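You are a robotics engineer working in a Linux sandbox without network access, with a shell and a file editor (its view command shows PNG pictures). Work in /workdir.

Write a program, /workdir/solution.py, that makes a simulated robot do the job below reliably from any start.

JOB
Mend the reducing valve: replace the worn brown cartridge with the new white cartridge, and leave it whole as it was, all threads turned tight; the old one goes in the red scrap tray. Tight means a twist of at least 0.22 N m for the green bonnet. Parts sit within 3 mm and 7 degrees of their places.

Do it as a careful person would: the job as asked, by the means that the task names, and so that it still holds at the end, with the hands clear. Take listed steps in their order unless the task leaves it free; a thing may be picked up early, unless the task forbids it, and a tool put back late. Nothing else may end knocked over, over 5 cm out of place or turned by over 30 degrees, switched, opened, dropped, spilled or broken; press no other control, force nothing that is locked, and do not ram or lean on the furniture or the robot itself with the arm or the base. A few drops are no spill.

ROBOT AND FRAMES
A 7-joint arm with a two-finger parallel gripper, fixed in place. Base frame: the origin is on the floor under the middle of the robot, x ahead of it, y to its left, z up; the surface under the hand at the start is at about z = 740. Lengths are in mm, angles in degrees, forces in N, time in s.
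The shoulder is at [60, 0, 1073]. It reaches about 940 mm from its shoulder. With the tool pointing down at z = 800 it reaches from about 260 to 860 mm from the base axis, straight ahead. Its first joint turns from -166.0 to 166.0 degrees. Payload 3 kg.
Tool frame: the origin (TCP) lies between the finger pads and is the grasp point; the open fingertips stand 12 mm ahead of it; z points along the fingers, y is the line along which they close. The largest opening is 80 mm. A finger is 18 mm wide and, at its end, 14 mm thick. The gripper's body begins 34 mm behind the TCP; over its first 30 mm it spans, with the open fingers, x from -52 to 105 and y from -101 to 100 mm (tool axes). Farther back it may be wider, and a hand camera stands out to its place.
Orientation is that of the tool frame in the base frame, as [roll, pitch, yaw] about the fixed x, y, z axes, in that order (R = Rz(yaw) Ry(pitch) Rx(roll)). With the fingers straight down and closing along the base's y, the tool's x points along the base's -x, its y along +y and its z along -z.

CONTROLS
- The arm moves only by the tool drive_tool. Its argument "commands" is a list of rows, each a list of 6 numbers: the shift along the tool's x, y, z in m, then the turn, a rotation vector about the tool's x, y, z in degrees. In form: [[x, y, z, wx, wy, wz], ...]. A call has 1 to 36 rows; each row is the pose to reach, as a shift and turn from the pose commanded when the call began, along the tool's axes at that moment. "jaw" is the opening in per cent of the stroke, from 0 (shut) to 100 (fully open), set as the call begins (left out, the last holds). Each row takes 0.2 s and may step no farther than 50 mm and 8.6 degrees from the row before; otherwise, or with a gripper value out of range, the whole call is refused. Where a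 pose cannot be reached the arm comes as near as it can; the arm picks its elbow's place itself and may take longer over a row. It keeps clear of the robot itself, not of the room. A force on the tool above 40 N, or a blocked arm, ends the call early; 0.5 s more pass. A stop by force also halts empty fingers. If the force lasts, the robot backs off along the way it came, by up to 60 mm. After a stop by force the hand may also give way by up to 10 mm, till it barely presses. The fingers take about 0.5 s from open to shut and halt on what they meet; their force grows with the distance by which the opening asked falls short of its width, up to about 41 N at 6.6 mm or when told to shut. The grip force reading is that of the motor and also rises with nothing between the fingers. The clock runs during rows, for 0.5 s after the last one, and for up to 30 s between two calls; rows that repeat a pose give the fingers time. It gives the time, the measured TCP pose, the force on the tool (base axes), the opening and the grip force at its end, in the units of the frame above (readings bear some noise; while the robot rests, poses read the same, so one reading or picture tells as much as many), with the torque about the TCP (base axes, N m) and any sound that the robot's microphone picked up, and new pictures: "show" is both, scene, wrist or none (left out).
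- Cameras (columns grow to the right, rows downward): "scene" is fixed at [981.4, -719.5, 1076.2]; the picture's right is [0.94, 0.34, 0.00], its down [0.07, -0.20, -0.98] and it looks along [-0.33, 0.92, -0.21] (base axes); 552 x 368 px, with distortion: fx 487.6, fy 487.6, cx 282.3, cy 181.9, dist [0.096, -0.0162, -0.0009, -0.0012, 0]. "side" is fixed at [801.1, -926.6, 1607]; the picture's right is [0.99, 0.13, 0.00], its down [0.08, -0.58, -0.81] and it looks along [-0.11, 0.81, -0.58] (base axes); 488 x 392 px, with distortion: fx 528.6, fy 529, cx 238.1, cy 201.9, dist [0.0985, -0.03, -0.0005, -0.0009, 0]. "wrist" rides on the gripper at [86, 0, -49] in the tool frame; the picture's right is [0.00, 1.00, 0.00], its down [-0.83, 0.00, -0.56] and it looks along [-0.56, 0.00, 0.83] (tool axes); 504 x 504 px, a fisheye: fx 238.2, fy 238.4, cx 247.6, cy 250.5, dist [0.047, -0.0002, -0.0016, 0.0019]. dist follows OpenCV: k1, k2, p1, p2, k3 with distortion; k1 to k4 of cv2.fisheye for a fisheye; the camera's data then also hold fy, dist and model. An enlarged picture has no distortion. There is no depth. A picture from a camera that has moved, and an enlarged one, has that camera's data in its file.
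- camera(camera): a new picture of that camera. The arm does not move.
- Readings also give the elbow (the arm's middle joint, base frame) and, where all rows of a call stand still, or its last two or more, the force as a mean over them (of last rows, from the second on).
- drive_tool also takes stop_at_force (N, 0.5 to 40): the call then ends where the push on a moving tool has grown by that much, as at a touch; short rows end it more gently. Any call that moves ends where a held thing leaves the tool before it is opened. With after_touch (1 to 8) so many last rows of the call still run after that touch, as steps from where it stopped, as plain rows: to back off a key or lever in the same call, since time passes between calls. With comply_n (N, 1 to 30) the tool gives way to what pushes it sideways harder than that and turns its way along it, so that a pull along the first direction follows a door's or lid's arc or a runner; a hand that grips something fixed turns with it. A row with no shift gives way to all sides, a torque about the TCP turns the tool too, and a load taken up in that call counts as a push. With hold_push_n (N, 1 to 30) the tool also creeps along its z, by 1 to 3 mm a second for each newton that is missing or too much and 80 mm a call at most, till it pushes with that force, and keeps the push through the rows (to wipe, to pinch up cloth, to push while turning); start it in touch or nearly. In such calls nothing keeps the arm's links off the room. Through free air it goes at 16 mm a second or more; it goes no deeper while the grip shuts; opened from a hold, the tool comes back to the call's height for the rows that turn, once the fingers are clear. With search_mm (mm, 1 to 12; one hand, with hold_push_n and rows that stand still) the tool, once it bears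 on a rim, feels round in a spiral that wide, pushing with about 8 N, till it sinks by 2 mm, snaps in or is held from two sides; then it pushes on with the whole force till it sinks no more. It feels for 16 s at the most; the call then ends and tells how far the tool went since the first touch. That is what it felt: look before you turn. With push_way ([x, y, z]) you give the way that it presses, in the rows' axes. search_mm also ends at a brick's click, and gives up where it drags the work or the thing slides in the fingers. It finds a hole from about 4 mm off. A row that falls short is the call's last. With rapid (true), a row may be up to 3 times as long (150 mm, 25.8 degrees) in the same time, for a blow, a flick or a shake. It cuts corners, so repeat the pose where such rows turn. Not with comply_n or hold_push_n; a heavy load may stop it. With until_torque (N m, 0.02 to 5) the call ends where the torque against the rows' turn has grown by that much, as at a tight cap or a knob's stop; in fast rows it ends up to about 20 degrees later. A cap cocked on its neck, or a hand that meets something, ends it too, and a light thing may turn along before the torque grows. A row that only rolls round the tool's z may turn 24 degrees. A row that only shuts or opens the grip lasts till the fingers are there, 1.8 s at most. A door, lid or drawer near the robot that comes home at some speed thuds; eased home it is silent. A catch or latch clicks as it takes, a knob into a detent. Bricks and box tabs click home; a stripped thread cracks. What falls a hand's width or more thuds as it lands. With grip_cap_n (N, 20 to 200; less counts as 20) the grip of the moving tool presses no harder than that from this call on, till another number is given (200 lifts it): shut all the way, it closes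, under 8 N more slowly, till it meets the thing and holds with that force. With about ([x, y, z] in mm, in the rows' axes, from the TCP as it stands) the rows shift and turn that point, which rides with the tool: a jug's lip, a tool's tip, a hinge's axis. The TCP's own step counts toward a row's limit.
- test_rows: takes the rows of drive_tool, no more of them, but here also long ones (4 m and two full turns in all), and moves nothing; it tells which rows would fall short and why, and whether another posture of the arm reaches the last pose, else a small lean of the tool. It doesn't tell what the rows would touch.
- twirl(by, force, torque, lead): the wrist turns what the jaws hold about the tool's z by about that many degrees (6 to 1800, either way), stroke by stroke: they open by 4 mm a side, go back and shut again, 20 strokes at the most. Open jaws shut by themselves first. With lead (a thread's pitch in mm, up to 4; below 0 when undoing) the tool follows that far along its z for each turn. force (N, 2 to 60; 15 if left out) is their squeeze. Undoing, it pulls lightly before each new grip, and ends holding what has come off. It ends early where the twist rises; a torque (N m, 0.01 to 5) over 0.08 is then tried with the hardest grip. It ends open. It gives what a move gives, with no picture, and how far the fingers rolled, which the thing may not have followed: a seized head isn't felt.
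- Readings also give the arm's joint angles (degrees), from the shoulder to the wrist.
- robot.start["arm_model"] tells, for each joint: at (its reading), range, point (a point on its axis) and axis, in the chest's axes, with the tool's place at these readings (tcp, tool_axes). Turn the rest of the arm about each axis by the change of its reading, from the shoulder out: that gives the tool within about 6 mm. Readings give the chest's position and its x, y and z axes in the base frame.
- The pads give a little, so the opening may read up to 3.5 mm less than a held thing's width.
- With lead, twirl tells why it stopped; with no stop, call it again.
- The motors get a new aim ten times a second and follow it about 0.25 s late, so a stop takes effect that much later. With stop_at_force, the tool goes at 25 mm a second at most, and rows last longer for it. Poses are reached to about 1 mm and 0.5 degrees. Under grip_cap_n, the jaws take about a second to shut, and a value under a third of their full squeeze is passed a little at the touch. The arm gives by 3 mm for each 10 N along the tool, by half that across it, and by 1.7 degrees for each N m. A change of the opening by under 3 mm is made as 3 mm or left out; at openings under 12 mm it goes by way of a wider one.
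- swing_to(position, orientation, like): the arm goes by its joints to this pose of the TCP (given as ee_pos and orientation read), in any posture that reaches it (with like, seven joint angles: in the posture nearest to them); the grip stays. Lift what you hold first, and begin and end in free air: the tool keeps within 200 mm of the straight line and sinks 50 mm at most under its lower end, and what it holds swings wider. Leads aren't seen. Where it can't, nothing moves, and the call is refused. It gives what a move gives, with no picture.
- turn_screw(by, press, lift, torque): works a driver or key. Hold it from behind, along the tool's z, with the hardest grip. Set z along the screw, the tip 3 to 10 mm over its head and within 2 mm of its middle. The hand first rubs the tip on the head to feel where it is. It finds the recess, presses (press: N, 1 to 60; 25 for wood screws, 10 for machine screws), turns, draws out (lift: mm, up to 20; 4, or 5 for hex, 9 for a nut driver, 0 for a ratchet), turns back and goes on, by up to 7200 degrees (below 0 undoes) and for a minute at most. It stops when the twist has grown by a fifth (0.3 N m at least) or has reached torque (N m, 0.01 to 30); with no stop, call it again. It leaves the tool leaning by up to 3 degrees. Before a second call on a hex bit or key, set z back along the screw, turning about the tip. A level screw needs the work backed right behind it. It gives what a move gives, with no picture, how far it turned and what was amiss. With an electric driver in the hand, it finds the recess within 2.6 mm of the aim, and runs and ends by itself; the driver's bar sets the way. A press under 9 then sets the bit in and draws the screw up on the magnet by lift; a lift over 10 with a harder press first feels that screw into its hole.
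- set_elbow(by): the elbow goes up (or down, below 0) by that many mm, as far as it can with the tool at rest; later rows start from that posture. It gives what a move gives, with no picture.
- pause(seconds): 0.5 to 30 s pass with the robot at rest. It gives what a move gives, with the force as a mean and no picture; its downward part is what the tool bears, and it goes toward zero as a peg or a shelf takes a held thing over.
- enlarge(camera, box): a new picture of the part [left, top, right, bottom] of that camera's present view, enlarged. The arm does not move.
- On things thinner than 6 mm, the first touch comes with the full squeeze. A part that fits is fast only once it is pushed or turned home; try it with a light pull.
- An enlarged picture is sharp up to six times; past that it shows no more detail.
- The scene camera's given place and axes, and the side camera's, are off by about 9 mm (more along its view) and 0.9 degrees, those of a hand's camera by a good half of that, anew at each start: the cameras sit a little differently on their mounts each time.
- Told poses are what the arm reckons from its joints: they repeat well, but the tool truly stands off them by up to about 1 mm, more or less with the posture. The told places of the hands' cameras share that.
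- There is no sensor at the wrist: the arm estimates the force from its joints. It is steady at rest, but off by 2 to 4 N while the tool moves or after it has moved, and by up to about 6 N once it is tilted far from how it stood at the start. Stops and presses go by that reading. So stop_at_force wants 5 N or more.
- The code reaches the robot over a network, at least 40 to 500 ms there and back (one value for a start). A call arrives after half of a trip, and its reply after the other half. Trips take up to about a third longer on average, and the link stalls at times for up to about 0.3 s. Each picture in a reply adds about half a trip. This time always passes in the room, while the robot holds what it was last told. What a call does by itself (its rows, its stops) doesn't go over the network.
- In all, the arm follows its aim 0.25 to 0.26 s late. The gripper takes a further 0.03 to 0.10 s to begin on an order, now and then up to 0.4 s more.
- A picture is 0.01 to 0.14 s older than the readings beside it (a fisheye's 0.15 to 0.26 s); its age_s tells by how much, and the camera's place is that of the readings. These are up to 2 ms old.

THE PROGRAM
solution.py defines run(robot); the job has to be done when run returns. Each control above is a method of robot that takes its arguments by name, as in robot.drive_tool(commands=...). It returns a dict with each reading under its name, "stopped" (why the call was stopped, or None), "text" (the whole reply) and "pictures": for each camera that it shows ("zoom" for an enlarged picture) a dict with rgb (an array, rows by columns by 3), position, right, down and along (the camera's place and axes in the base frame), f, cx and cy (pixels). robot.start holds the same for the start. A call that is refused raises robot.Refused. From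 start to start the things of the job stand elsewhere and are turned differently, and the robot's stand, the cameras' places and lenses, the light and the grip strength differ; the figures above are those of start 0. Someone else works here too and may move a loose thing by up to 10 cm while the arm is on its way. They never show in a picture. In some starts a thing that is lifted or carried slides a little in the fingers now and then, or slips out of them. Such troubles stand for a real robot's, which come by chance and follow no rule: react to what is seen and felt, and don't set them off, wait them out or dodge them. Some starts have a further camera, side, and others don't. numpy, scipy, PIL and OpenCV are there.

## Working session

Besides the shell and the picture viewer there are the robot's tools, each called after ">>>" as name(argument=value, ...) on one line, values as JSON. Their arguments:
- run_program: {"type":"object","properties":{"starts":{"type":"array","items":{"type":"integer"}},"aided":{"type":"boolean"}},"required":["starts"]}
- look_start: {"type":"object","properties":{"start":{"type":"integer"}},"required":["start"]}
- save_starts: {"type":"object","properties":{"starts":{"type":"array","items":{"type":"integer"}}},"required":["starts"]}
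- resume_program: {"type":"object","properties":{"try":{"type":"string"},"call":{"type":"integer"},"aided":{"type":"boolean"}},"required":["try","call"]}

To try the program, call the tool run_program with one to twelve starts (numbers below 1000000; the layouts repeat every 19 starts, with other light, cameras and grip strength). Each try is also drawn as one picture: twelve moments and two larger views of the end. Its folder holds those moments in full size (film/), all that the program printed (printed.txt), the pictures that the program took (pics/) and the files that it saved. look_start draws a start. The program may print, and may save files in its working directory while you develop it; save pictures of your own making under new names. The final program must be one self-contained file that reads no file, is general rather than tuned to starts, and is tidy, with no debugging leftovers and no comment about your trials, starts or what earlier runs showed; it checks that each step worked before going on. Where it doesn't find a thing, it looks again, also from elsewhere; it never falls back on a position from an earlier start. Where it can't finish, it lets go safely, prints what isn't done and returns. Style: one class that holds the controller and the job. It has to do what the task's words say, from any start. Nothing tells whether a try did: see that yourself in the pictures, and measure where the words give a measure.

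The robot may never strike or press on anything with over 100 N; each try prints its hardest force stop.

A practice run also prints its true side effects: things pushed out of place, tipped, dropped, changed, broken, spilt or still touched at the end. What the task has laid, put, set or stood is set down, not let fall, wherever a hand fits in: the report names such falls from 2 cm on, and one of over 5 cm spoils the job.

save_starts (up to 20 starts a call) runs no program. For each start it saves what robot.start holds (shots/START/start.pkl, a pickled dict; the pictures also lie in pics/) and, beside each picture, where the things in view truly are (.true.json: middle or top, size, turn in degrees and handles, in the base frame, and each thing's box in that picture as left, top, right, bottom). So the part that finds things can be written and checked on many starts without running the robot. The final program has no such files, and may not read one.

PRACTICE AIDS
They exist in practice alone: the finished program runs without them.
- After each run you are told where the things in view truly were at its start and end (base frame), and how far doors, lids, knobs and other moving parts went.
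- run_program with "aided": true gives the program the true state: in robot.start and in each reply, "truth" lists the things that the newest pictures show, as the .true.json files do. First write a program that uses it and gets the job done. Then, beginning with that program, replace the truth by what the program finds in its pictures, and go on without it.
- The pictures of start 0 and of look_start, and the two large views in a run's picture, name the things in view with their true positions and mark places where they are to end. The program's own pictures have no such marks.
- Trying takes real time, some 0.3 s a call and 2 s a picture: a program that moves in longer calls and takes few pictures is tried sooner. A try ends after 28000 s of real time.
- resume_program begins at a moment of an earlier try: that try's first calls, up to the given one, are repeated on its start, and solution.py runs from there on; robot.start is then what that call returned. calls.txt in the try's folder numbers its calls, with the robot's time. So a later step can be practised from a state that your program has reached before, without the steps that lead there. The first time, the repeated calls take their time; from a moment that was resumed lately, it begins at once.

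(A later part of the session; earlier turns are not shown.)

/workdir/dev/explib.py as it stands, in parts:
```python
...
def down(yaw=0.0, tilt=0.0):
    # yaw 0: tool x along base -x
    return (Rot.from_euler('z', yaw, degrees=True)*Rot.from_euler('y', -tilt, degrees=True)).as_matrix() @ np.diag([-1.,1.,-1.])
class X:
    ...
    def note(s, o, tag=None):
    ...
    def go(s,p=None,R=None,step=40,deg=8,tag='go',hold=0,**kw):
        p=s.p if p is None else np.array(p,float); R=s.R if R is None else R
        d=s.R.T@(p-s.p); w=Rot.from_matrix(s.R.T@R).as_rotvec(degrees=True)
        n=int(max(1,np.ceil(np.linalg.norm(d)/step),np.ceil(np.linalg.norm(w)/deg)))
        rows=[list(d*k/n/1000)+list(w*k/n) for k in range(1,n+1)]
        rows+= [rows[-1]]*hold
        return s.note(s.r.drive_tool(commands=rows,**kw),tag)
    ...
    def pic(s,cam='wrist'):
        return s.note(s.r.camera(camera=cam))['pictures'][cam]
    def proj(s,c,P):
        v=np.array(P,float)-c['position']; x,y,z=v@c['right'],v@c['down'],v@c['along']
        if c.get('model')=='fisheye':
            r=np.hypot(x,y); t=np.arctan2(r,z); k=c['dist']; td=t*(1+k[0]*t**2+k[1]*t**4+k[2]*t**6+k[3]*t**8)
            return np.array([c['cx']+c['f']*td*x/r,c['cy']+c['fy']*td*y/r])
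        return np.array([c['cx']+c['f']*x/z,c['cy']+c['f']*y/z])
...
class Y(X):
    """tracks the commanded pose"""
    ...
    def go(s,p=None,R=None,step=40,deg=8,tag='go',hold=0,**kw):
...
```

>>> resume_program(try="010_start3", call=362, aided=true)

```text
start 3: the program ran to its end; ended at 639 s after 10 calls; force stops 0; side effects: none; picture: runs/012_start3/film.png
truly, at the start (base frame, mm): reducing valve body middle [585.0, 192.0, 788.0], turned -32.0 degrees; white cartridge middle [730.0, -27.0, 775.0], turned -2.0 degrees; yellow scale ring middle [585.0, 192.0, 898.0], turned -32.0 degrees; green bonnet middle [585.0, 192.0, 864.0], turned -32.0 degrees; red setting knob middle [585.0, 192.0, 913.0], turned -32.0 degrees; red scrap tray top [440.0, 388.0, 753.0], turned -47.0 degrees; red scrap tray middle [440.0, 388.0, 764.0], turned -47.0 degrees; leaflet middle [673.0, 510.0, 882.0], turned -47.0 degrees
truly, at the end (base frame, mm): reducing valve body middle [585.0, 192.0, 788.0], turned -32.0 degrees; blue slip ring middle [680.0, 49.0, 754.0], turned -32.0 degrees; yellow scale ring middle [331.0, 349.0, 753.0], turned -31.0 degrees; green bonnet middle [585.0, 192.0, 864.0], turned 147.0 degrees; red setting knob middle [381.0, 299.0, 759.0], turned -32.0 degrees; worn brown cartridge middle [441.0, 386.0, 779.0], turned -31.0 degrees; red scrap tray top [441.0, 387.0, 753.0], turned -47.0 degrees; grey kitting board middle [695.0, 255.0, 744.0], turned -47.0 degrees; red scrap tray middle [441.0, 387.0, 764.0], turned -47.0 degrees; leaflet middle [674.0, 509.0, 882.0], turned -47.0 degrees
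e ['mean force: [0.02, -1.11, 0.27]', "joints allow a turn about the tool's z of: [180.0, -190.0]", 'stops so far: 1, the hardest at 66 N']
    err [-0.2  0.   0.6] [0. 0. 0.]
go t 595.9 p [584.6, 192.5, 883.9] o [-179.9, 0.3, -119.8] F [-0.4, 0.9, 1.2] M [0.04, -0.17, -0.09] gap 60.0 0.0 q [5.7, 18.2, 14.4, 125.6, -7.2, 36.6, -35.0] | None ['mean force: [-0.5, 0.94, 1.24]', "joints allow a turn about the tool's z of: [200.0, -210.0]", 'stops so far: 1, the hardest at 66 N']
    err [ 0.  -0.1 -0.1] [ 0.21 -0.24  0.2 ]
go t 597.3 p [584.7, 192.6, 883.9] o [179.8, 0.0, -119.8] F [-0.5, 0.1, 0.6] M [0.11, -0.04, -0.05] gap 60.0 0.1 q [5.7, 18.4, 14.4, 125.2, -7.2, 37.4, -35.1] | None ['mean force: [-0.5, 0.33, 0.68]', "joints allow a turn about the tool's z of: [200.0, -210.0]", 'stops so far: 1, the hardest at 66 N']
    err [ 0.1  0.  -0.1] [0.1  0.17 0.2 ]
S twirl t 612.8 p [583.9, 193.6, 883.3] o [180.0, 0.0, 178.6] F [-0.3, 0.8, 0.1] M [-0.04, -0.21, -0.06] gap 66.5 0.0 q [15.0, 17.8, 5.2, 125.5, -2.7, 36.8, 23.5] | the twist at the wrist rose to the torque asked for ['mean force: [-0.38, 0.82, 0.29]', 'stops so far: 1, the hardest at 66 N', 'fingers rolled: 111.0', 'strokes: 3', 'stopped: the twist at the wrist rose to the torque asked for']
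S {'name': 'green bonnet', 'centre': [585.0, 193.0, 864.0], 'size': [58.0, 58.0, 98.0], 'yaw': 153.0, 'tilt': 0, 'foot_top_z': [815.0, 913.0]} -32.0
S twirl t 625.6 p [583.9, 193.5, 883.3] o [180.0, 0.1, 173.7] F [-0.5, 0.4, 1.4] M [0.03, -0.05, -0.14] gap 66.6 0.0 q [15.8, 17.8, 4.5, 125.5, -2.4, 36.7, 28.2] | the twist at the wrist rose to the torque asked for ['mean force: [-0.76, 0.42, 1.14]', 'stops so far: 1, the hardest at 66 N', 'fingers rolled: 1.0', 'strokes: 2', 'stopped: the twist at the wrist rose to the torque asked for']
S {'name': 'green bonnet', 'centre': [585.0, 192.0, 864.0], 'size': [58.0, 58.0, 98.0], 'yaw': 149.0, 'tilt': 0, 'foot_top_z': [815.0, 913.0]} -32.0
S twirl t 638.9 p [584.1, 193.4, 883.3] o [-180.0, 0.1, 162.1] F [-0.3, 0.7, 0.5] M [0.08, -0.05, -0.05] gap 66.6 0.1 q [17.5, 17.8, 2.7, 125.5, -1.5, 36.6, 39.2] | the twist at the wrist rose to the torque asked for ['mean force: [-0.36, 0.86, 0.55]', 'stops so far: 1, the hardest at 66 N', 'fingers rolled: 1.0', 'strokes: 2', 'stopped: the twist at the wrist rose to the torque asked for']
S {'name': 'green bonnet', 'centre': [585.0, 192.0, 864.0], 'size': [58.0, 58.0, 98.0], 'yaw': 147.0, 'tilt': 0, 'foot_top_z': [815.0, 913.0]} -32.0
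```

```bash
cd /workdir
cat > dev/e11.py <<'E'
def run(robot):
    x=Y(robot); D=[]
    def keep(o,tag):
        x.note(o); c=list(o['pictures'].values())[0]
        D.append(dict(tag=tag,cam=c,ee=o.get('ee_pos'),ori=o.get('orientation'),p=x.p.copy(),R=x.R.copy(),q=x.last['joint angles']))
        return c
    x.pic('scene')
    x.go([x.cp[0],x.cp[1],1120],jaw=0)
    for az in (45,20,-5):
        a=np.radians(az)
        x.go([60+500*np.cos(a),500*np.sin(a),1120],down(az),hold=1)
        keep(robot.camera(camera='wrist'),'survey')
    V=np.array(x.T['red setting knob']['centre']); az=np.degrees(np.arctan2(V[1],V[0]-60))
    x.go([V[0],V[1],1080],down(az),jaw=100)
    for dy,h,back in ((0,1010,0),(-70,965,0),(10,965,30),(90,965,0),(170,985,0)):
        R=down(az+dy); P=np.array([V[0],V[1],h])-back*R[:,0]
        x.go(P,R,hold=1)
        c=x.pic(); u=x.proj(c,[V[0],V[1],885]); hh=c['f']*60/np.linalg.norm(np.array([V[0],V[1],885])-c['position'])
        keep(robot.enlarge(camera='wrist',box=[int(u[0]-hh),int(u[1]-hh),int(u[0]+hh),int(u[1]+hh)]),'calib')
    pickle.dump(dict(D=D,T=x.T,start={k:v for k,v in robot.start.items() if k!='pictures'},wrist={k:v for k,v in robot.start['pictures']['wrist'].items() if k!='rgb'}),open('survey.pkl','wb'))
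    print('done')
E
cat dev/explib.py dev/e11.py | sed 's/^            print(.    err/            0 and print("err"+'"'"'/; s/if tag:$/if tag and o["stopped"]:/' > solution.py; python3 -c "import ast;ast.parse(open('solution.py').read())"
```

```text
(no output)
```

>>> run_program(starts=[0,1,2,3,4,5,6,7,8,9], aided=true)

```text
start 0: the program ran to its end; ended at 23 s after 24 calls; force stops 0; side effects: none; picture: runs/013_start0/film.png
truly, at the start (base frame, mm): reducing valve body middle [762.0, 157.0, 788.0], turned -39.0 degrees; white cartridge middle [910.0, -138.0, 775.0], turned -7.0 degrees; yellow scale ring middle [762.0, 157.0, 898.0], turned -39.0 degrees; green bonnet middle [762.0, 157.0, 864.0], turned -39.0 degrees; red setting knob middle [762.0, 157.0, 913.0], turned -39.0 degrees; red scrap tray top [547.0, 301.0, 753.0], turned -45.0 degrees; red scrap tray middle [547.0, 301.0, 764.0], turned -45.0 degrees
truly, at the end (base frame, mm): reducing valve body middle [762.0, 157.0, 788.0], turned -39.0 degrees; white cartridge middle [910.0, -138.0, 775.0], turned -7.0 degrees; yellow scale ring middle [762.0, 157.0, 898.0], turned -39.0 degrees; green bonnet middle [762.0, 157.0, 864.0], turned -39.0 degrees; red setting knob middle [762.0, 157.0, 913.0], turned -39.0 degrees; red scrap tray top [547.0, 301.0, 753.0], turned -45.0 degrees; grey kitting board middle [806.0, 179.0, 744.0], turned -45.0 degrees; leaflet middle [775.0, 432.0, 882.0], turned -45.0 degrees; red scrap tray middle [547.0, 301.0, 764.0], turned -45.0 degrees
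done

start 1: the program ran to its end; ended at 25 s after 24 calls; force stops 0; side effects: none; picture: runs/013_start1/film.png
truly, at the start (base frame, mm): reducing valve body middle [755.0, 218.0, 788.0], turned -78.0 degrees; white cartridge middle [812.0, 2.0, 775.0], turned -155.0 degrees; yellow scale ring middle [755.0, 218.0, 898.0], turned -78.0 degrees; green bonnet middle [755.0, 218.0, 864.0], turned -78.0 degrees; red setting knob middle [755.0, 218.0, 913.0], turned -78.0 degrees; red scrap tray top [553.0, 427.0, 753.0], turned -45.0 degrees
truly, at the end (base frame, mm): reducing valve body middle [755.0, 218.0, 788.0], turned -78.0 degrees; white cartridge middle [812.0, 2.0, 775.0], turned -155.0 degrees; yellow scale ring middle [755.0, 218.0, 898.0], turned -78.0 degrees; green bonnet middle [755.0, 218.0, 864.0], turned -78.0 degrees; red setting knob middle [755.0, 218.0, 913.0], turned -78.0 degrees; red scrap tray top [553.0, 427.0, 753.0], turned -45.0 degrees; grey kitting board middle [811.0, 302.0, 744.0], turned -45.0 degrees; leaflet middle [782.0, 556.0, 882.0], turned -45.0 degrees; red scrap tray middle [553.0, 427.0, 764.0], turned -45.0 degrees
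done

start 2: the program ran to its end; ended at 29 s after 24 calls; force stops 0; side effects: none; picture: runs/013_start2/film.png
truly, at the start (base frame, mm): reducing valve body middle [657.0, 166.0, 788.0], turned -63.0 degrees; white cartridge middle [900.0, -25.0, 775.0], turned -78.0 degrees; yellow scale ring middle [657.0, 166.0, 898.0], turned -63.0 degrees; green bonnet middle [657.0, 166.0, 864.0], turned -63.0 degrees; red setting knob middle [657.0, 166.0, 913.0], turned -63.0 degrees; red scrap tray top [505.0, 376.0, 753.0], turned -47.0 degrees
truly, at the end (base frame, mm): reducing valve body middle [657.0, 166.0, 788.0], turned -63.0 degrees; white cartridge middle [900.0, -25.0, 775.0], turned -78.0 degrees; yellow scale ring middle [657.0, 166.0, 898.0], turned -63.0 degrees; green bonnet middle [657.0, 166.0, 864.0], turned -63.0 degrees; red setting knob middle [657.0, 166.0, 913.0], turned -63.0 degrees; red scrap tray top [505.0, 376.0, 753.0], turned -47.0 degrees; grey kitting board middle [759.0, 244.0, 744.0], turned -47.0 degrees; red scrap tray middle [505.0, 376.0, 764.0], turned -47.0 degrees; leaflet middle [737.0, 499.0, 882.0], turned -47.0 degrees
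done

start 3: the program ran to its end; ended at 30 s after 24 calls; force stops 0; side effects: none; picture: runs/013_start3/film.png
truly, at the start (base frame, mm): reducing valve body middle [585.0, 192.0, 788.0], turned -32.0 degrees; white cartridge middle [730.0, -27.0, 775.0], turned -2.0 degrees; yellow scale ring middle [585.0, 192.0, 898.0], turned -32.0 degrees; green bonnet middle [585.0, 192.0, 864.0], turned -32.0 degrees; red setting knob middle [585.0, 192.0, 913.0], turned -32.0 degrees; red scrap tray top [440.0, 388.0, 753.0], turned -47.0 degrees; red scrap tray middle [440.0, 388.0, 764.0], turned -47.0 degrees; leaflet middle [673.0, 510.0, 882.0], turned -47.0 degrees
truly, at the end (base frame, mm): reducing valve body middle [585.0, 192.0, 788.0], turned -32.0 degrees; white cartridge middle [730.0, -27.0, 775.0], turned -2.0 degrees; yellow scale ring middle [585.0, 192.0, 898.0], turned -32.0 degrees; green bonnet middle [585.0, 192.0, 864.0], turned -32.0 degrees; red setting knob middle [585.0, 192.0, 913.0], turned -32.0 degrees; red scrap tray top [440.0, 388.0, 753.0], turned -47.0 degrees; grey kitting board middle [694.0, 255.0, 744.0], turned -47.0 degrees; red scrap tray middle [440.0, 388.0, 764.0], turned -47.0 degrees; leaflet middle [673.0, 510.0, 882.0], turned -47.0 degrees
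done

start 4: the program ran to its end; ended at 25 s after 24 calls; force stops 0; side effects: none; picture: runs/013_start4/film.png
truly, at the start (base frame, mm): reducing valve body middle [526.0, 252.0, 788.0], turned -57.0 degrees; white cartridge middle [733.0, 40.0, 775.0], turned 176.0 degrees; yellow scale ring middle [526.0, 252.0, 898.0], turned -57.0 degrees; green bonnet middle [526.0, 252.0, 864.0], turned -57.0 degrees; red setting knob middle [526.0, 252.0, 913.0], turned -57.0 degrees; red scrap tray top [390.0, 468.0, 753.0], turned -46.0 degrees; red scrap tray middle [390.0, 468.0, 764.0], turned -46.0 degrees
truly, at the end (base frame, mm): reducing valve body middle [526.0, 252.0, 788.0], turned -57.0 degrees; white cartridge middle [733.0, 40.0, 775.0], turned 176.0 degrees; yellow scale ring middle [526.0, 252.0, 898.0], turned -57.0 degrees; green bonnet middle [526.0, 252.0, 864.0], turned -57.0 degrees; red setting knob middle [526.0, 252.0, 913.0], turned -57.0 degrees; red scrap tray top [390.0, 468.0, 753.0], turned -46.0 degrees; grey kitting board middle [646.0, 340.0, 744.0], turned -46.0 degrees; red scrap tray middle [390.0, 468.0, 764.0], turned -46.0 degrees; leaflet middle [621.0, 594.0, 882.0], turned -46.0 degrees
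done

start 5: the program ran to its end; ended at 31 s after 24 calls; force stops 0; side effects: none; picture: runs/013_start5/film.png
truly, at the start (base frame, mm): reducing valve body middle [734.0, 242.0, 788.0], turned -52.0 degrees; white cartridge middle [915.0, 83.0, 775.0], turned -20.0 degrees; yellow scale ring middle [734.0, 242.0, 898.0], turned -52.0 degrees; green bonnet middle [734.0, 242.0, 864.0], turned -52.0 degrees; red setting knob middle [734.0, 242.0, 913.0], turned -52.0 degrees; red scrap tray top [585.0, 426.0, 753.0], turned -46.0 degrees; red scrap tray middle [585.0, 426.0, 764.0], turned -46.0 degrees
truly, at the end (base frame, mm): reducing valve body middle [734.0, 242.0, 788.0], turned -52.0 degrees; white cartridge middle [915.0, 83.0, 775.0], turned -20.0 degrees; yellow scale ring middle [734.0, 242.0, 898.0], turned -52.0 degrees; green bonnet middle [734.0, 242.0, 864.0], turned -52.0 degrees; red setting knob middle [734.0, 242.0, 913.0], turned -52.0 degrees; red scrap tray top [585.0, 426.0, 753.0], turned -46.0 degrees; grey kitting board middle [840.0, 295.0, 744.0], turned -46.0 degrees; red scrap tray middle [585.0, 426.0, 764.0], turned -46.0 degrees; leaflet middle [817.0, 550.0, 882.0], turned -46.0 degrees
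done

start 6: the program ran to its end; ended at 31 s after 24 calls; force stops 0; side effects: none; picture: runs/013_start6/film.png
truly, at the start (base frame, mm): reducing valve body middle [644.0, 431.0, 788.0], turned -31.0 degrees; white cartridge middle [742.0, 253.0, 775.0], turned 8.0 degrees; yellow scale ring middle [644.0, 431.0, 898.0], turned -31.0 degrees; green bonnet middle [644.0, 431.0, 864.0], turned -31.0 degrees; red setting knob middle [644.0, 431.0, 913.0], turned -31.0 degrees; red scrap tray top [447.0, 537.0, 753.0], turned -42.0 degrees; red scrap tray middle [447.0, 537.0, 764.0], turned -42.0 degrees
truly, at the end (base frame, mm): reducing valve body middle [644.0, 431.0, 788.0], turned -31.0 degrees; white cartridge middle [742.0, 253.0, 775.0], turned 8.0 degrees; yellow scale ring middle [644.0, 431.0, 898.0], turned -31.0 degrees; green bonnet middle [644.0, 431.0, 864.0], turned -31.0 degrees; red setting knob middle [644.0, 431.0, 913.0], turned -31.0 degrees; red scrap tray top [447.0, 537.0, 753.0], turned -42.0 degrees; grey kitting board middle [710.0, 425.0, 744.0], turned -42.0 degrees; leaflet middle [670.0, 677.0, 882.0], turned -42.0 degrees; red scrap tray middle [447.0, 537.0, 764.0], turned -42.0 degrees
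done

start 7: the program ran to its end; ended at 32 s after 24 calls; force stops 0; side effects: none; picture: runs/013_start7/film.png
truly, at the start (base frame, mm): reducing valve body middle [712.0, 198.0, 788.0], turned -43.0 degrees; white cartridge middle [857.0, 54.0, 775.0], turned 141.0 degrees; yellow scale ring middle [712.0, 198.0, 898.0], turned -43.0 degrees; green bonnet middle [712.0, 198.0, 864.0], turned -43.0 degrees; red setting knob middle [712.0, 198.0, 913.0], turned -43.0 degrees; red scrap tray top [548.0, 344.0, 753.0], turned -42.0 degrees
truly, at the end (base frame, mm): reducing valve body middle [712.0, 198.0, 788.0], turned -43.0 degrees; white cartridge middle [857.0, 54.0, 775.0], turned 141.0 degrees; yellow scale ring middle [712.0, 198.0, 898.0], turned -43.0 degrees; green bonnet middle [712.0, 198.0, 864.0], turned -43.0 degrees; red setting knob middle [712.0, 198.0, 913.0], turned -43.0 degrees; red scrap tray top [548.0, 344.0, 753.0], turned -42.0 degrees; grey kitting board middle [813.0, 235.0, 744.0], turned -42.0 degrees; red scrap tray middle [548.0, 344.0, 764.0], turned -42.0 degrees; leaflet middle [770.0, 486.0, 882.0], turned -42.0 degrees
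done

start 8: the program ran to its end; ended at 28 s after 24 calls; force stops 0; side effects: none; picture: runs/013_start8/film.png
truly, at the start (base frame, mm): reducing valve body middle [644.0, 222.0, 788.0], turned -52.0 degrees; white cartridge middle [741.0, 330.0, 775.0], turned -82.0 degrees; yellow scale ring middle [644.0, 222.0, 898.0], turned -52.0 degrees; green bonnet middle [644.0, 222.0, 864.0], turned -52.0 degrees; red setting knob middle [644.0, 222.0, 913.0], turned -52.0 degrees; red scrap tray top [514.0, 448.0, 753.0], turned -47.0 degrees; red scrap tray middle [514.0, 448.0, 764.0], turned -47.0 degrees
truly, at the end (base frame, mm): reducing valve body middle [644.0, 222.0, 788.0], turned -52.0 degrees; white cartridge middle [741.0, 330.0, 775.0], turned -82.0 degrees; yellow scale ring middle [644.0, 222.0, 898.0], turned -52.0 degrees; green bonnet middle [644.0, 222.0, 864.0], turned -52.0 degrees; red setting knob middle [644.0, 222.0, 913.0], turned -52.0 degrees; red scrap tray top [514.0, 448.0, 753.0], turned -47.0 degrees; grey kitting board middle [767.0, 315.0, 744.0], turned -47.0 degrees; red scrap tray middle [514.0, 448.0, 764.0], turned -47.0 degrees; leaflet middle [747.0, 569.0, 882.0], turned -47.0 degrees
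done

start 9: the program ran to its end; ended at 26 s after 24 calls; force stops 0; side effects: none; picture: runs/013_start9/film.png
truly, at the start (base frame, mm): reducing valve body middle [565.0, 172.0, 788.0], turned -43.0 degrees; white cartridge middle [779.0, 56.0, 775.0], turned -141.0 degrees; yellow scale ring middle [565.0, 172.0, 898.0], turned -43.0 degrees; green bonnet middle [565.0, 172.0, 864.0], turned -43.0 degrees; red setting knob middle [565.0, 172.0, 913.0], turned -43.0 degrees; red scrap tray top [435.0, 411.0, 753.0], turned -48.0 degrees; red scrap tray middle [435.0, 411.0, 764.0], turned -48.0 degrees
truly, at the end (base frame, mm): reducing valve body middle [565.0, 172.0, 788.0], turned -43.0 degrees; white cartridge middle [779.0, 56.0, 775.0], turned -141.0 degrees; yellow scale ring middle [565.0, 172.0, 898.0], turned -43.0 degrees; green bonnet middle [565.0, 172.0, 864.0], turned -43.0 degrees; red setting knob middle [565.0, 172.0, 913.0], turned -43.0 degrees; red scrap tray top [435.0, 411.0, 753.0], turned -48.0 degrees; grey kitting board middle [687.0, 275.0, 744.0], turned -48.0 degrees; red scrap tray middle [435.0, 411.0, 764.0], turned -48.0 degrees; leaflet middle [670.0, 530.0, 882.0], turned -48.0 degrees
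done
```

>>> run_program(starts=[10,11,12,13,14,15,16,17,18], aided=true)

```text
start 10: the program ran to its end; ended at 24 s after 24 calls; force stops 0; side effects: none; picture: runs/014_start10/film.png
truly, at the start (base frame, mm): reducing valve body middle [669.0, 294.0, 788.0], turned -36.0 degrees; white cartridge middle [785.0, 55.0, 775.0], turned 0.0 degrees; yellow scale ring middle [669.0, 294.0, 898.0], turned -36.0 degrees; green bonnet middle [669.0, 294.0, 864.0], turned -36.0 degrees; red setting knob middle [669.0, 294.0, 913.0], turned -36.0 degrees; red scrap tray top [443.0, 499.0, 753.0], turned -45.0 degrees
truly, at the end (base frame, mm): reducing valve body middle [669.0, 294.0, 788.0], turned -36.0 degrees; white cartridge middle [785.0, 55.0, 775.0], turned 0.0 degrees; yellow scale ring middle [669.0, 294.0, 898.0], turned -36.0 degrees; green bonnet middle [669.0, 294.0, 864.0], turned -36.0 degrees; red setting knob middle [669.0, 294.0, 913.0], turned -36.0 degrees; red scrap tray top [443.0, 499.0, 753.0], turned -45.0 degrees; grey kitting board middle [702.0, 377.0, 744.0], turned -45.0 degrees; leaflet middle [671.0, 630.0, 882.0], turned -45.0 degrees; red scrap tray middle [443.0, 499.0, 764.0], turned -45.0 degrees
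done

start 11: the program ran to its end; ended at 31 s after 24 calls; force stops 0; side effects: none; picture: runs/014_start11/film.png
truly, at the start (base frame, mm): reducing valve body middle [712.0, 182.0, 788.0], turned -54.0 degrees; white cartridge middle [788.0, 286.0, 775.0], turned -149.0 degrees; yellow scale ring middle [712.0, 182.0, 898.0], turned -54.0 degrees; green bonnet middle [712.0, 182.0, 864.0], turned -54.0 degrees; red setting knob middle [712.0, 182.0, 913.0], turned -54.0 degrees; red scrap tray top [561.0, 439.0, 753.0], turned -47.0 degrees
truly, at the end (base frame, mm): reducing valve body middle [712.0, 182.0, 788.0], turned -54.0 degrees; white cartridge middle [788.0, 286.0, 775.0], turned -149.0 degrees; yellow scale ring middle [712.0, 182.0, 898.0], turned -54.0 degrees; green bonnet middle [712.0, 182.0, 864.0], turned -54.0 degrees; red setting knob middle [712.0, 182.0, 913.0], turned -54.0 degrees; red scrap tray top [561.0, 439.0, 753.0], turned -47.0 degrees; grey kitting board middle [815.0, 307.0, 744.0], turned -47.0 degrees; red scrap tray middle [561.0, 439.0, 764.0], turned -47.0 degrees; leaflet middle [794.0, 561.0, 882.0], turned -47.0 degrees
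done

start 12: the program ran to its end; ended at 25 s after 24 calls; force stops 0; side effects: none; picture: runs/014_start12/film.png
truly, at the start (base frame, mm): reducing valve body middle [702.0, 194.0, 788.0], turned -75.0 degrees; white cartridge middle [803.0, -10.0, 775.0], turned 9.0 degrees; yellow scale ring middle [702.0, 194.0, 898.0], turned -75.0 degrees; green bonnet middle [702.0, 194.0, 864.0], turned -75.0 degrees; red setting knob middle [702.0, 194.0, 913.0], turned -75.0 degrees; red scrap tray top [474.0, 404.0, 753.0], turned -44.0 degrees
truly, at the end (base frame, mm): reducing valve body middle [702.0, 194.0, 788.0], turned -75.0 degrees; white cartridge middle [803.0, -10.0, 775.0], turned 9.0 degrees; yellow scale ring middle [702.0, 194.0, 898.0], turned -75.0 degrees; green bonnet middle [702.0, 194.0, 864.0], turned -75.0 degrees; red setting knob middle [702.0, 194.0, 913.0], turned -75.0 degrees; red scrap tray top [474.0, 404.0, 753.0], turned -44.0 degrees; grey kitting board middle [734.0, 285.0, 744.0], turned -44.0 degrees; leaflet middle [701.0, 538.0, 882.0], turned -44.0 degrees; red scrap tray middle [474.0, 404.0, 764.0], turned -44.0 degrees
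done

start 13: the program ran to its end; ended at 26 s after 24 calls; force stops 0; side effects: none; picture: runs/014_start13/film.png
truly, at the start (base frame, mm): reducing valve body middle [709.0, 205.0, 788.0], turned -53.0 degrees; white cartridge middle [853.0, 111.0, 775.0], turned 24.0 degrees; yellow scale ring middle [709.0, 205.0, 898.0], turned -53.0 degrees; green bonnet middle [709.0, 205.0, 864.0], turned -53.0 degrees; red setting knob middle [709.0, 205.0, 913.0], turned -53.0 degrees; red scrap tray top [491.0, 414.0, 753.0], turned -47.0 degrees
truly, at the end (base frame, mm): reducing valve body middle [709.0, 205.0, 788.0], turned -53.0 degrees; white cartridge middle [853.0, 111.0, 775.0], turned 24.0 degrees; yellow scale ring middle [709.0, 205.0, 898.0], turned -53.0 degrees; green bonnet middle [709.0, 205.0, 864.0], turned -53.0 degrees; red setting knob middle [709.0, 205.0, 913.0], turned -53.0 degrees; red scrap tray top [491.0, 414.0, 753.0], turned -47.0 degrees; grey kitting board middle [744.0, 281.0, 744.0], turned -47.0 degrees; leaflet middle [724.0, 535.0, 882.0], turned -47.0 degrees; red scrap tray middle [491.0, 414.0, 764.0], turned -47.0 degrees
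done

start 14: the program ran to its end; ended at 32 s after 24 calls; force stops 0; side effects: none; picture: runs/014_start14/film.png
truly, at the start (base frame, mm): reducing valve body middle [629.0, 142.0, 788.0], turned -41.0 degrees; white cartridge middle [836.0, 93.0, 775.0], turned -22.0 degrees; yellow scale ring middle [629.0, 142.0, 898.0], turned -41.0 degrees; green bonnet middle [629.0, 142.0, 864.0], turned -41.0 degrees; red setting knob middle [629.0, 142.0, 913.0], turned -41.0 degrees; red scrap tray top [470.0, 362.0, 753.0], turned -47.0 degrees
truly, at the end (base frame, mm): reducing valve body middle [629.0, 142.0, 788.0], turned -41.0 degrees; white cartridge middle [836.0, 93.0, 775.0], turned -22.0 degrees; yellow scale ring middle [629.0, 142.0, 898.0], turned -41.0 degrees; green bonnet middle [629.0, 142.0, 864.0], turned -41.0 degrees; red setting knob middle [629.0, 142.0, 913.0], turned -41.0 degrees; red scrap tray top [470.0, 362.0, 753.0], turned -47.0 degrees; grey kitting board middle [724.0, 232.0, 744.0], turned -47.0 degrees; red scrap tray middle [470.0, 362.0, 764.0], turned -47.0 degrees; leaflet middle [702.0, 486.0, 882.0], turned -47.0 degrees
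done

start 15: the program ran to its end; ended at 30 s after 24 calls; force stops 0; side effects: none; picture: runs/014_start15/film.png
truly, at the start (base frame, mm): reducing valve body middle [633.0, 269.0, 788.0], turned -77.0 degrees; white cartridge middle [717.0, 26.0, 775.0], turned 51.0 degrees; yellow scale ring middle [633.0, 269.0, 898.0], turned -77.0 degrees; green bonnet middle [633.0, 269.0, 864.0], turned -77.0 degrees; red setting knob middle [633.0, 269.0, 913.0], turned -77.0 degrees; red scrap tray top [456.0, 418.0, 753.0], turned -44.0 degrees; red scrap tray middle [456.0, 418.0, 764.0], turned -44.0 degrees; grey kitting board middle [716.0, 299.0, 744.0], turned -44.0 degrees; leaflet middle [682.0, 552.0, 882.0], turned -44.0 degrees
truly, at the end (base frame, mm): reducing valve body middle [633.0, 269.0, 788.0], turned -77.0 degrees; white cartridge middle [717.0, 26.0, 775.0], turned 51.0 degrees; yellow scale ring middle [633.0, 269.0, 898.0], turned -77.0 degrees; green bonnet middle [633.0, 269.0, 864.0], turned -77.0 degrees; red setting knob middle [633.0, 269.0, 913.0], turned -77.0 degrees; red scrap tray top [456.0, 418.0, 753.0], turned -44.0 degrees; grey kitting board middle [716.0, 299.0, 744.0], turned -44.0 degrees; leaflet middle [682.0, 552.0, 882.0], turned -44.0 degrees; red scrap tray middle [456.0, 418.0, 764.0], turned -44.0 degrees
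done

start 16: the program ran to its end; ended at 24 s after 24 calls; force stops 0; side effects: none; picture: runs/014_start16/film.png
truly, at the start (base frame, mm): reducing valve body middle [667.0, 209.0, 788.0], turned -77.0 degrees; white cartridge middle [858.0, -73.0, 775.0], turned 75.0 degrees; yellow scale ring middle [667.0, 209.0, 898.0], turned -77.0 degrees; green bonnet middle [667.0, 209.0, 864.0], turned -77.0 degrees; red setting knob middle [667.0, 209.0, 913.0], turned -77.0 degrees; red scrap tray top [536.0, 390.0, 753.0], turned -48.0 degrees
truly, at the end (base frame, mm): reducing valve body middle [667.0, 209.0, 788.0], turned -77.0 degrees; white cartridge middle [858.0, -73.0, 775.0], turned 75.0 degrees; yellow scale ring middle [667.0, 209.0, 898.0], turned -77.0 degrees; green bonnet middle [667.0, 209.0, 864.0], turned -77.0 degrees; red setting knob middle [667.0, 209.0, 913.0], turned -77.0 degrees; red scrap tray top [536.0, 390.0, 753.0], turned -48.0 degrees; grey kitting board middle [787.0, 254.0, 744.0], turned -48.0 degrees; red scrap tray middle [536.0, 390.0, 764.0], turned -48.0 degrees; leaflet middle [771.0, 508.0, 882.0], turned -48.0 degrees
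done

start 17: the program ran to its end; ended at 32 s after 24 calls; force stops 0; side effects: none; picture: runs/014_start17/film.png
truly, at the start (base frame, mm): reducing valve body middle [682.0, 154.0, 788.0], turned -36.0 degrees; white cartridge middle [830.0, 205.0, 775.0], turned 154.0 degrees; yellow scale ring middle [682.0, 154.0, 898.0], turned -36.0 degrees; green bonnet middle [682.0, 154.0, 864.0], turned -36.0 degrees; red setting knob middle [682.0, 154.0, 913.0], turned -36.0 degrees; red scrap tray top [532.0, 389.0, 753.0], turned -41.0 degrees; red scrap tray middle [532.0, 389.0, 764.0], turned -41.0 degrees
truly, at the end (base frame, mm): reducing valve body middle [682.0, 154.0, 788.0], turned -36.0 degrees; white cartridge middle [830.0, 205.0, 775.0], turned 154.0 degrees; yellow scale ring middle [682.0, 154.0, 898.0], turned -36.0 degrees; green bonnet middle [682.0, 154.0, 864.0], turned -36.0 degrees; red setting knob middle [682.0, 154.0, 913.0], turned -36.0 degrees; red scrap tray top [532.0, 389.0, 753.0], turned -41.0 degrees; grey kitting board middle [797.0, 282.0, 744.0], turned -41.0 degrees; red scrap tray middle [532.0, 389.0, 764.0], turned -41.0 degrees; leaflet middle [752.0, 533.0, 882.0], turned -41.0 degrees
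done

start 18: the program ran to its end; ended at 27 s after 24 calls; force stops 0; side effects: none; picture: runs/014_start18/film.png
truly, at the start (base frame, mm): reducing valve body middle [658.0, 261.0, 788.0], turned -47.0 degrees; white cartridge middle [730.0, 55.0, 775.0], turned -173.0 degrees; yellow scale ring middle [658.0, 261.0, 898.0], turned -47.0 degrees; green bonnet middle [658.0, 261.0, 864.0], turned -47.0 degrees; red setting knob middle [658.0, 261.0, 913.0], turned -47.0 degrees; red scrap tray top [446.0, 481.0, 753.0], turned -49.0 degrees
truly, at the end (base frame, mm): reducing valve body middle [658.0, 261.0, 788.0], turned -47.0 degrees; white cartridge middle [730.0, 55.0, 775.0], turned -173.0 degrees; yellow scale ring middle [658.0, 261.0, 898.0], turned -47.0 degrees; green bonnet middle [658.0, 261.0, 864.0], turned -47.0 degrees; red setting knob middle [658.0, 261.0, 913.0], turned -47.0 degrees; red scrap tray top [446.0, 481.0, 753.0], turned -49.0 degrees; grey kitting board middle [694.0, 338.0, 744.0], turned -49.0 degrees; leaflet middle [684.0, 593.0, 882.0], turned -49.0 degrees; red scrap tray middle [446.0, 481.0, 764.0], turned -49.0 degrees
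done
```

```bash
cd /workdir
cat > dev/data.py <<'E'
import pickle, numpy as np, cv2
def load(s):
    return pickle.load(open(f'/workdir/runs/{"013" if s<10 else "014"}_start{s}/survey.pkl','rb'))
def project(c,P):
    v=np.asarray(P,float)-c['position']; x,y,z=v@c['right'],v@c['down'],v@c['along']
    if c.get('model')=='fisheye':
        r=np.hypot(x,y)+1e-9; t=np.arctan2(r,z); k=c['dist']; s=t*(1+k[0]*t**2+k[1]*t**4+k[2]*t**6+k[3]*t**8)/r
        return np.stack([c['cx']+c['f']*s*x,c['cy']+c['fy']*s*y],-1)
    return np.stack([c['cx']+c['f']*x/z,c['cy']+c['f']*y/z],-1)
E
cat > dev/v1.py <<'E'
from data import *
from PIL import Image
tiles=[]
for s in (0,6,8,13):
    d=load(s); row=[]
    X,Y=np.meshgrid(np.arange(1200,200,-2.5),np.arange(850,-350,-2.5),indexing='ij')
    P=np.stack([X,Y,np.full_like(X,749)],-1)
    for e in d['D'][:3]:
        u=project(e['cam'],P).astype(np.float32)
        row.append(cv2.remap(e['cam']['rgb'],u[...,0],u[...,1],cv2.INTER_LINEAR))
    row.append(cv2.resize(d['D'][1]['cam']['rgb'],(400,400)))
    tiles.append(np.hstack(row))
Image.fromarray(np.vstack(tiles)).save('/workdir/pics/m.png')
for s in range(19):
    d=load(s); T=d['T']; B=T['grey kitting board']; a=np.radians(B['yaw']); M=np.array([[np.cos(a),np.sin(a)],[-np.sin(a),np.cos(a)]])
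    e=d['D'][3]; c=e['cam']
    print(s,[ (M@(np.array(T[k]['centre'][:2])-B['centre'][:2])).round().tolist() for k in ('reducing valve body','white cartridge','red scrap tray','leaflet')],T['reducing valve body']['yaw']-B['yaw'],(e['R'].T@(c['position']-e['p'])).round(1),d['start']['chest position'],d['wrist']['f'])
E
cd dev; python3 v1.py
```

```text
0 [[-16.0, -47.0], [298.0, -151.0], [-269.0, -97.0], [-201.0, 157.0]] 6.0 [ 85.5  -0.3 -47.6] [-0.1, -0.2, 1072.9] 238.2
1 [[20.0, -99.0], [213.0, -211.0], [-271.0, -94.0], [-200.0, 159.0]] -33.0 [ 86.6  -0.5 -48.2] [-0.1, 0.1, 1073.2] 238.2
2 [[-13.0, -128.0], [293.0, -80.0], [-270.0, -96.0], [-201.0, 158.0]] -16.0 [ 85.8   0.7 -48.2] [-0.1, 0.0, 1073.2] 238.2
3 [[-28.0, -123.0], [231.0, -166.0], [-270.0, -95.0], [-201.0, 159.0]] 15.0 [ 86.7  -0.  -48. ] [0.1, 0.1, 1073.0] 238.2
4 [[-20.0, -147.0], [276.0, -146.0], [-270.0, -95.0], [-200.0, 158.0]] -11.0 [ 86.4  -1.  -48.5] [-0.1, 0.0, 1073.1] 238.2
5 [[-36.0, -113.0], [205.0, -93.0], [-271.0, -92.0], [-199.0, 161.0]] -6.0 [ 86.1  -0.4 -48.6] [0.0, 0.2, 1072.9] 238.2
6 [[-53.0, -40.0], [139.0, -106.0], [-270.0, -93.0], [-198.0, 161.0]] 11.0 [ 85.8  -0.5 -48.6] [0.1, 0.1, 1073.1] 238.2
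7 [[-50.0, -95.0], [154.0, -105.0], [-270.0, -96.0], [-200.0, 158.0]] -1.0 [ 86.2   0.8 -48.4] [-0.1, -0.2, 1072.9] 238.2
8 [[-16.0, -153.0], [-29.0, -9.0], [-270.0, -94.0], [-199.0, 159.0]] -5.0 [ 85.2  -0.5 -48.3] [-0.0, -0.1, 1072.8] 238.2
9 [[-5.0, -160.0], [224.0, -78.0], [-270.0, -96.0], [-201.0, 158.0]] 5.0 [ 84.6   1.  -46.8] [-0.1, 0.2, 1072.8] 238.2
10 [[35.0, -82.0], [286.0, -169.0], [-269.0, -97.0], [-201.0, 157.0]] 9.0 [ 86.4   0.8 -48.2] [0.0, -0.1, 1072.9] 238.2
11 [[21.0, -161.0], [-3.0, -34.0], [-270.0, -96.0], [-200.0, 158.0]] -7.0 [ 85.6   0.5 -48. ] [-0.2, 0.0, 1072.8] 238.2
12 [[40.0, -88.0], [255.0, -164.0], [-270.0, -95.0], [-199.0, 159.0]] -31.0 [ 85.8  -0.5 -48. ] [-0.1, -0.0, 1073.1] 238.2
13 [[32.0, -77.0], [199.0, -36.0], [-270.0, -94.0], [-199.0, 159.0]] -6.0 [ 85.9  -0.5 -48.2] [0.1, 0.2, 1073.0] 238.2
14 [[1.0, -131.0], [178.0, -13.0], [-268.0, -97.0], [-201.0, 157.0]] 6.0 [ 86.8  -0.3 -48.2] [0.0, 0.1, 1072.8] 238.2
15 [[-39.0, -79.0], [190.0, -196.0], [-270.0, -95.0], [-200.0, 158.0]] -33.0 [ 86.3  -0.9 -48. ] [-0.1, -0.0, 1073.1] 238.2
16 [[-47.0, -119.0], [291.0, -166.0], [-269.0, -96.0], [-199.0, 158.0]] -29.0 [ 86.8  -0.1 -48.1] [0.1, -0.1, 1073.2] 238.2
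17 [[-3.0, -172.0], [75.0, -36.0], [-270.0, -93.0], [-199.0, 160.0]] 5.0 [ 86.6   0.2 -47.7] [-0.2, -0.0, 1072.8] 238.2
18 [[34.0, -78.0], [237.0, -158.0], [-271.0, -93.0], [-199.0, 160.0]] 2.0 [ 85.3  -0.  -48.1] [-0.0, -0.0, 1073.1] 238.2
```

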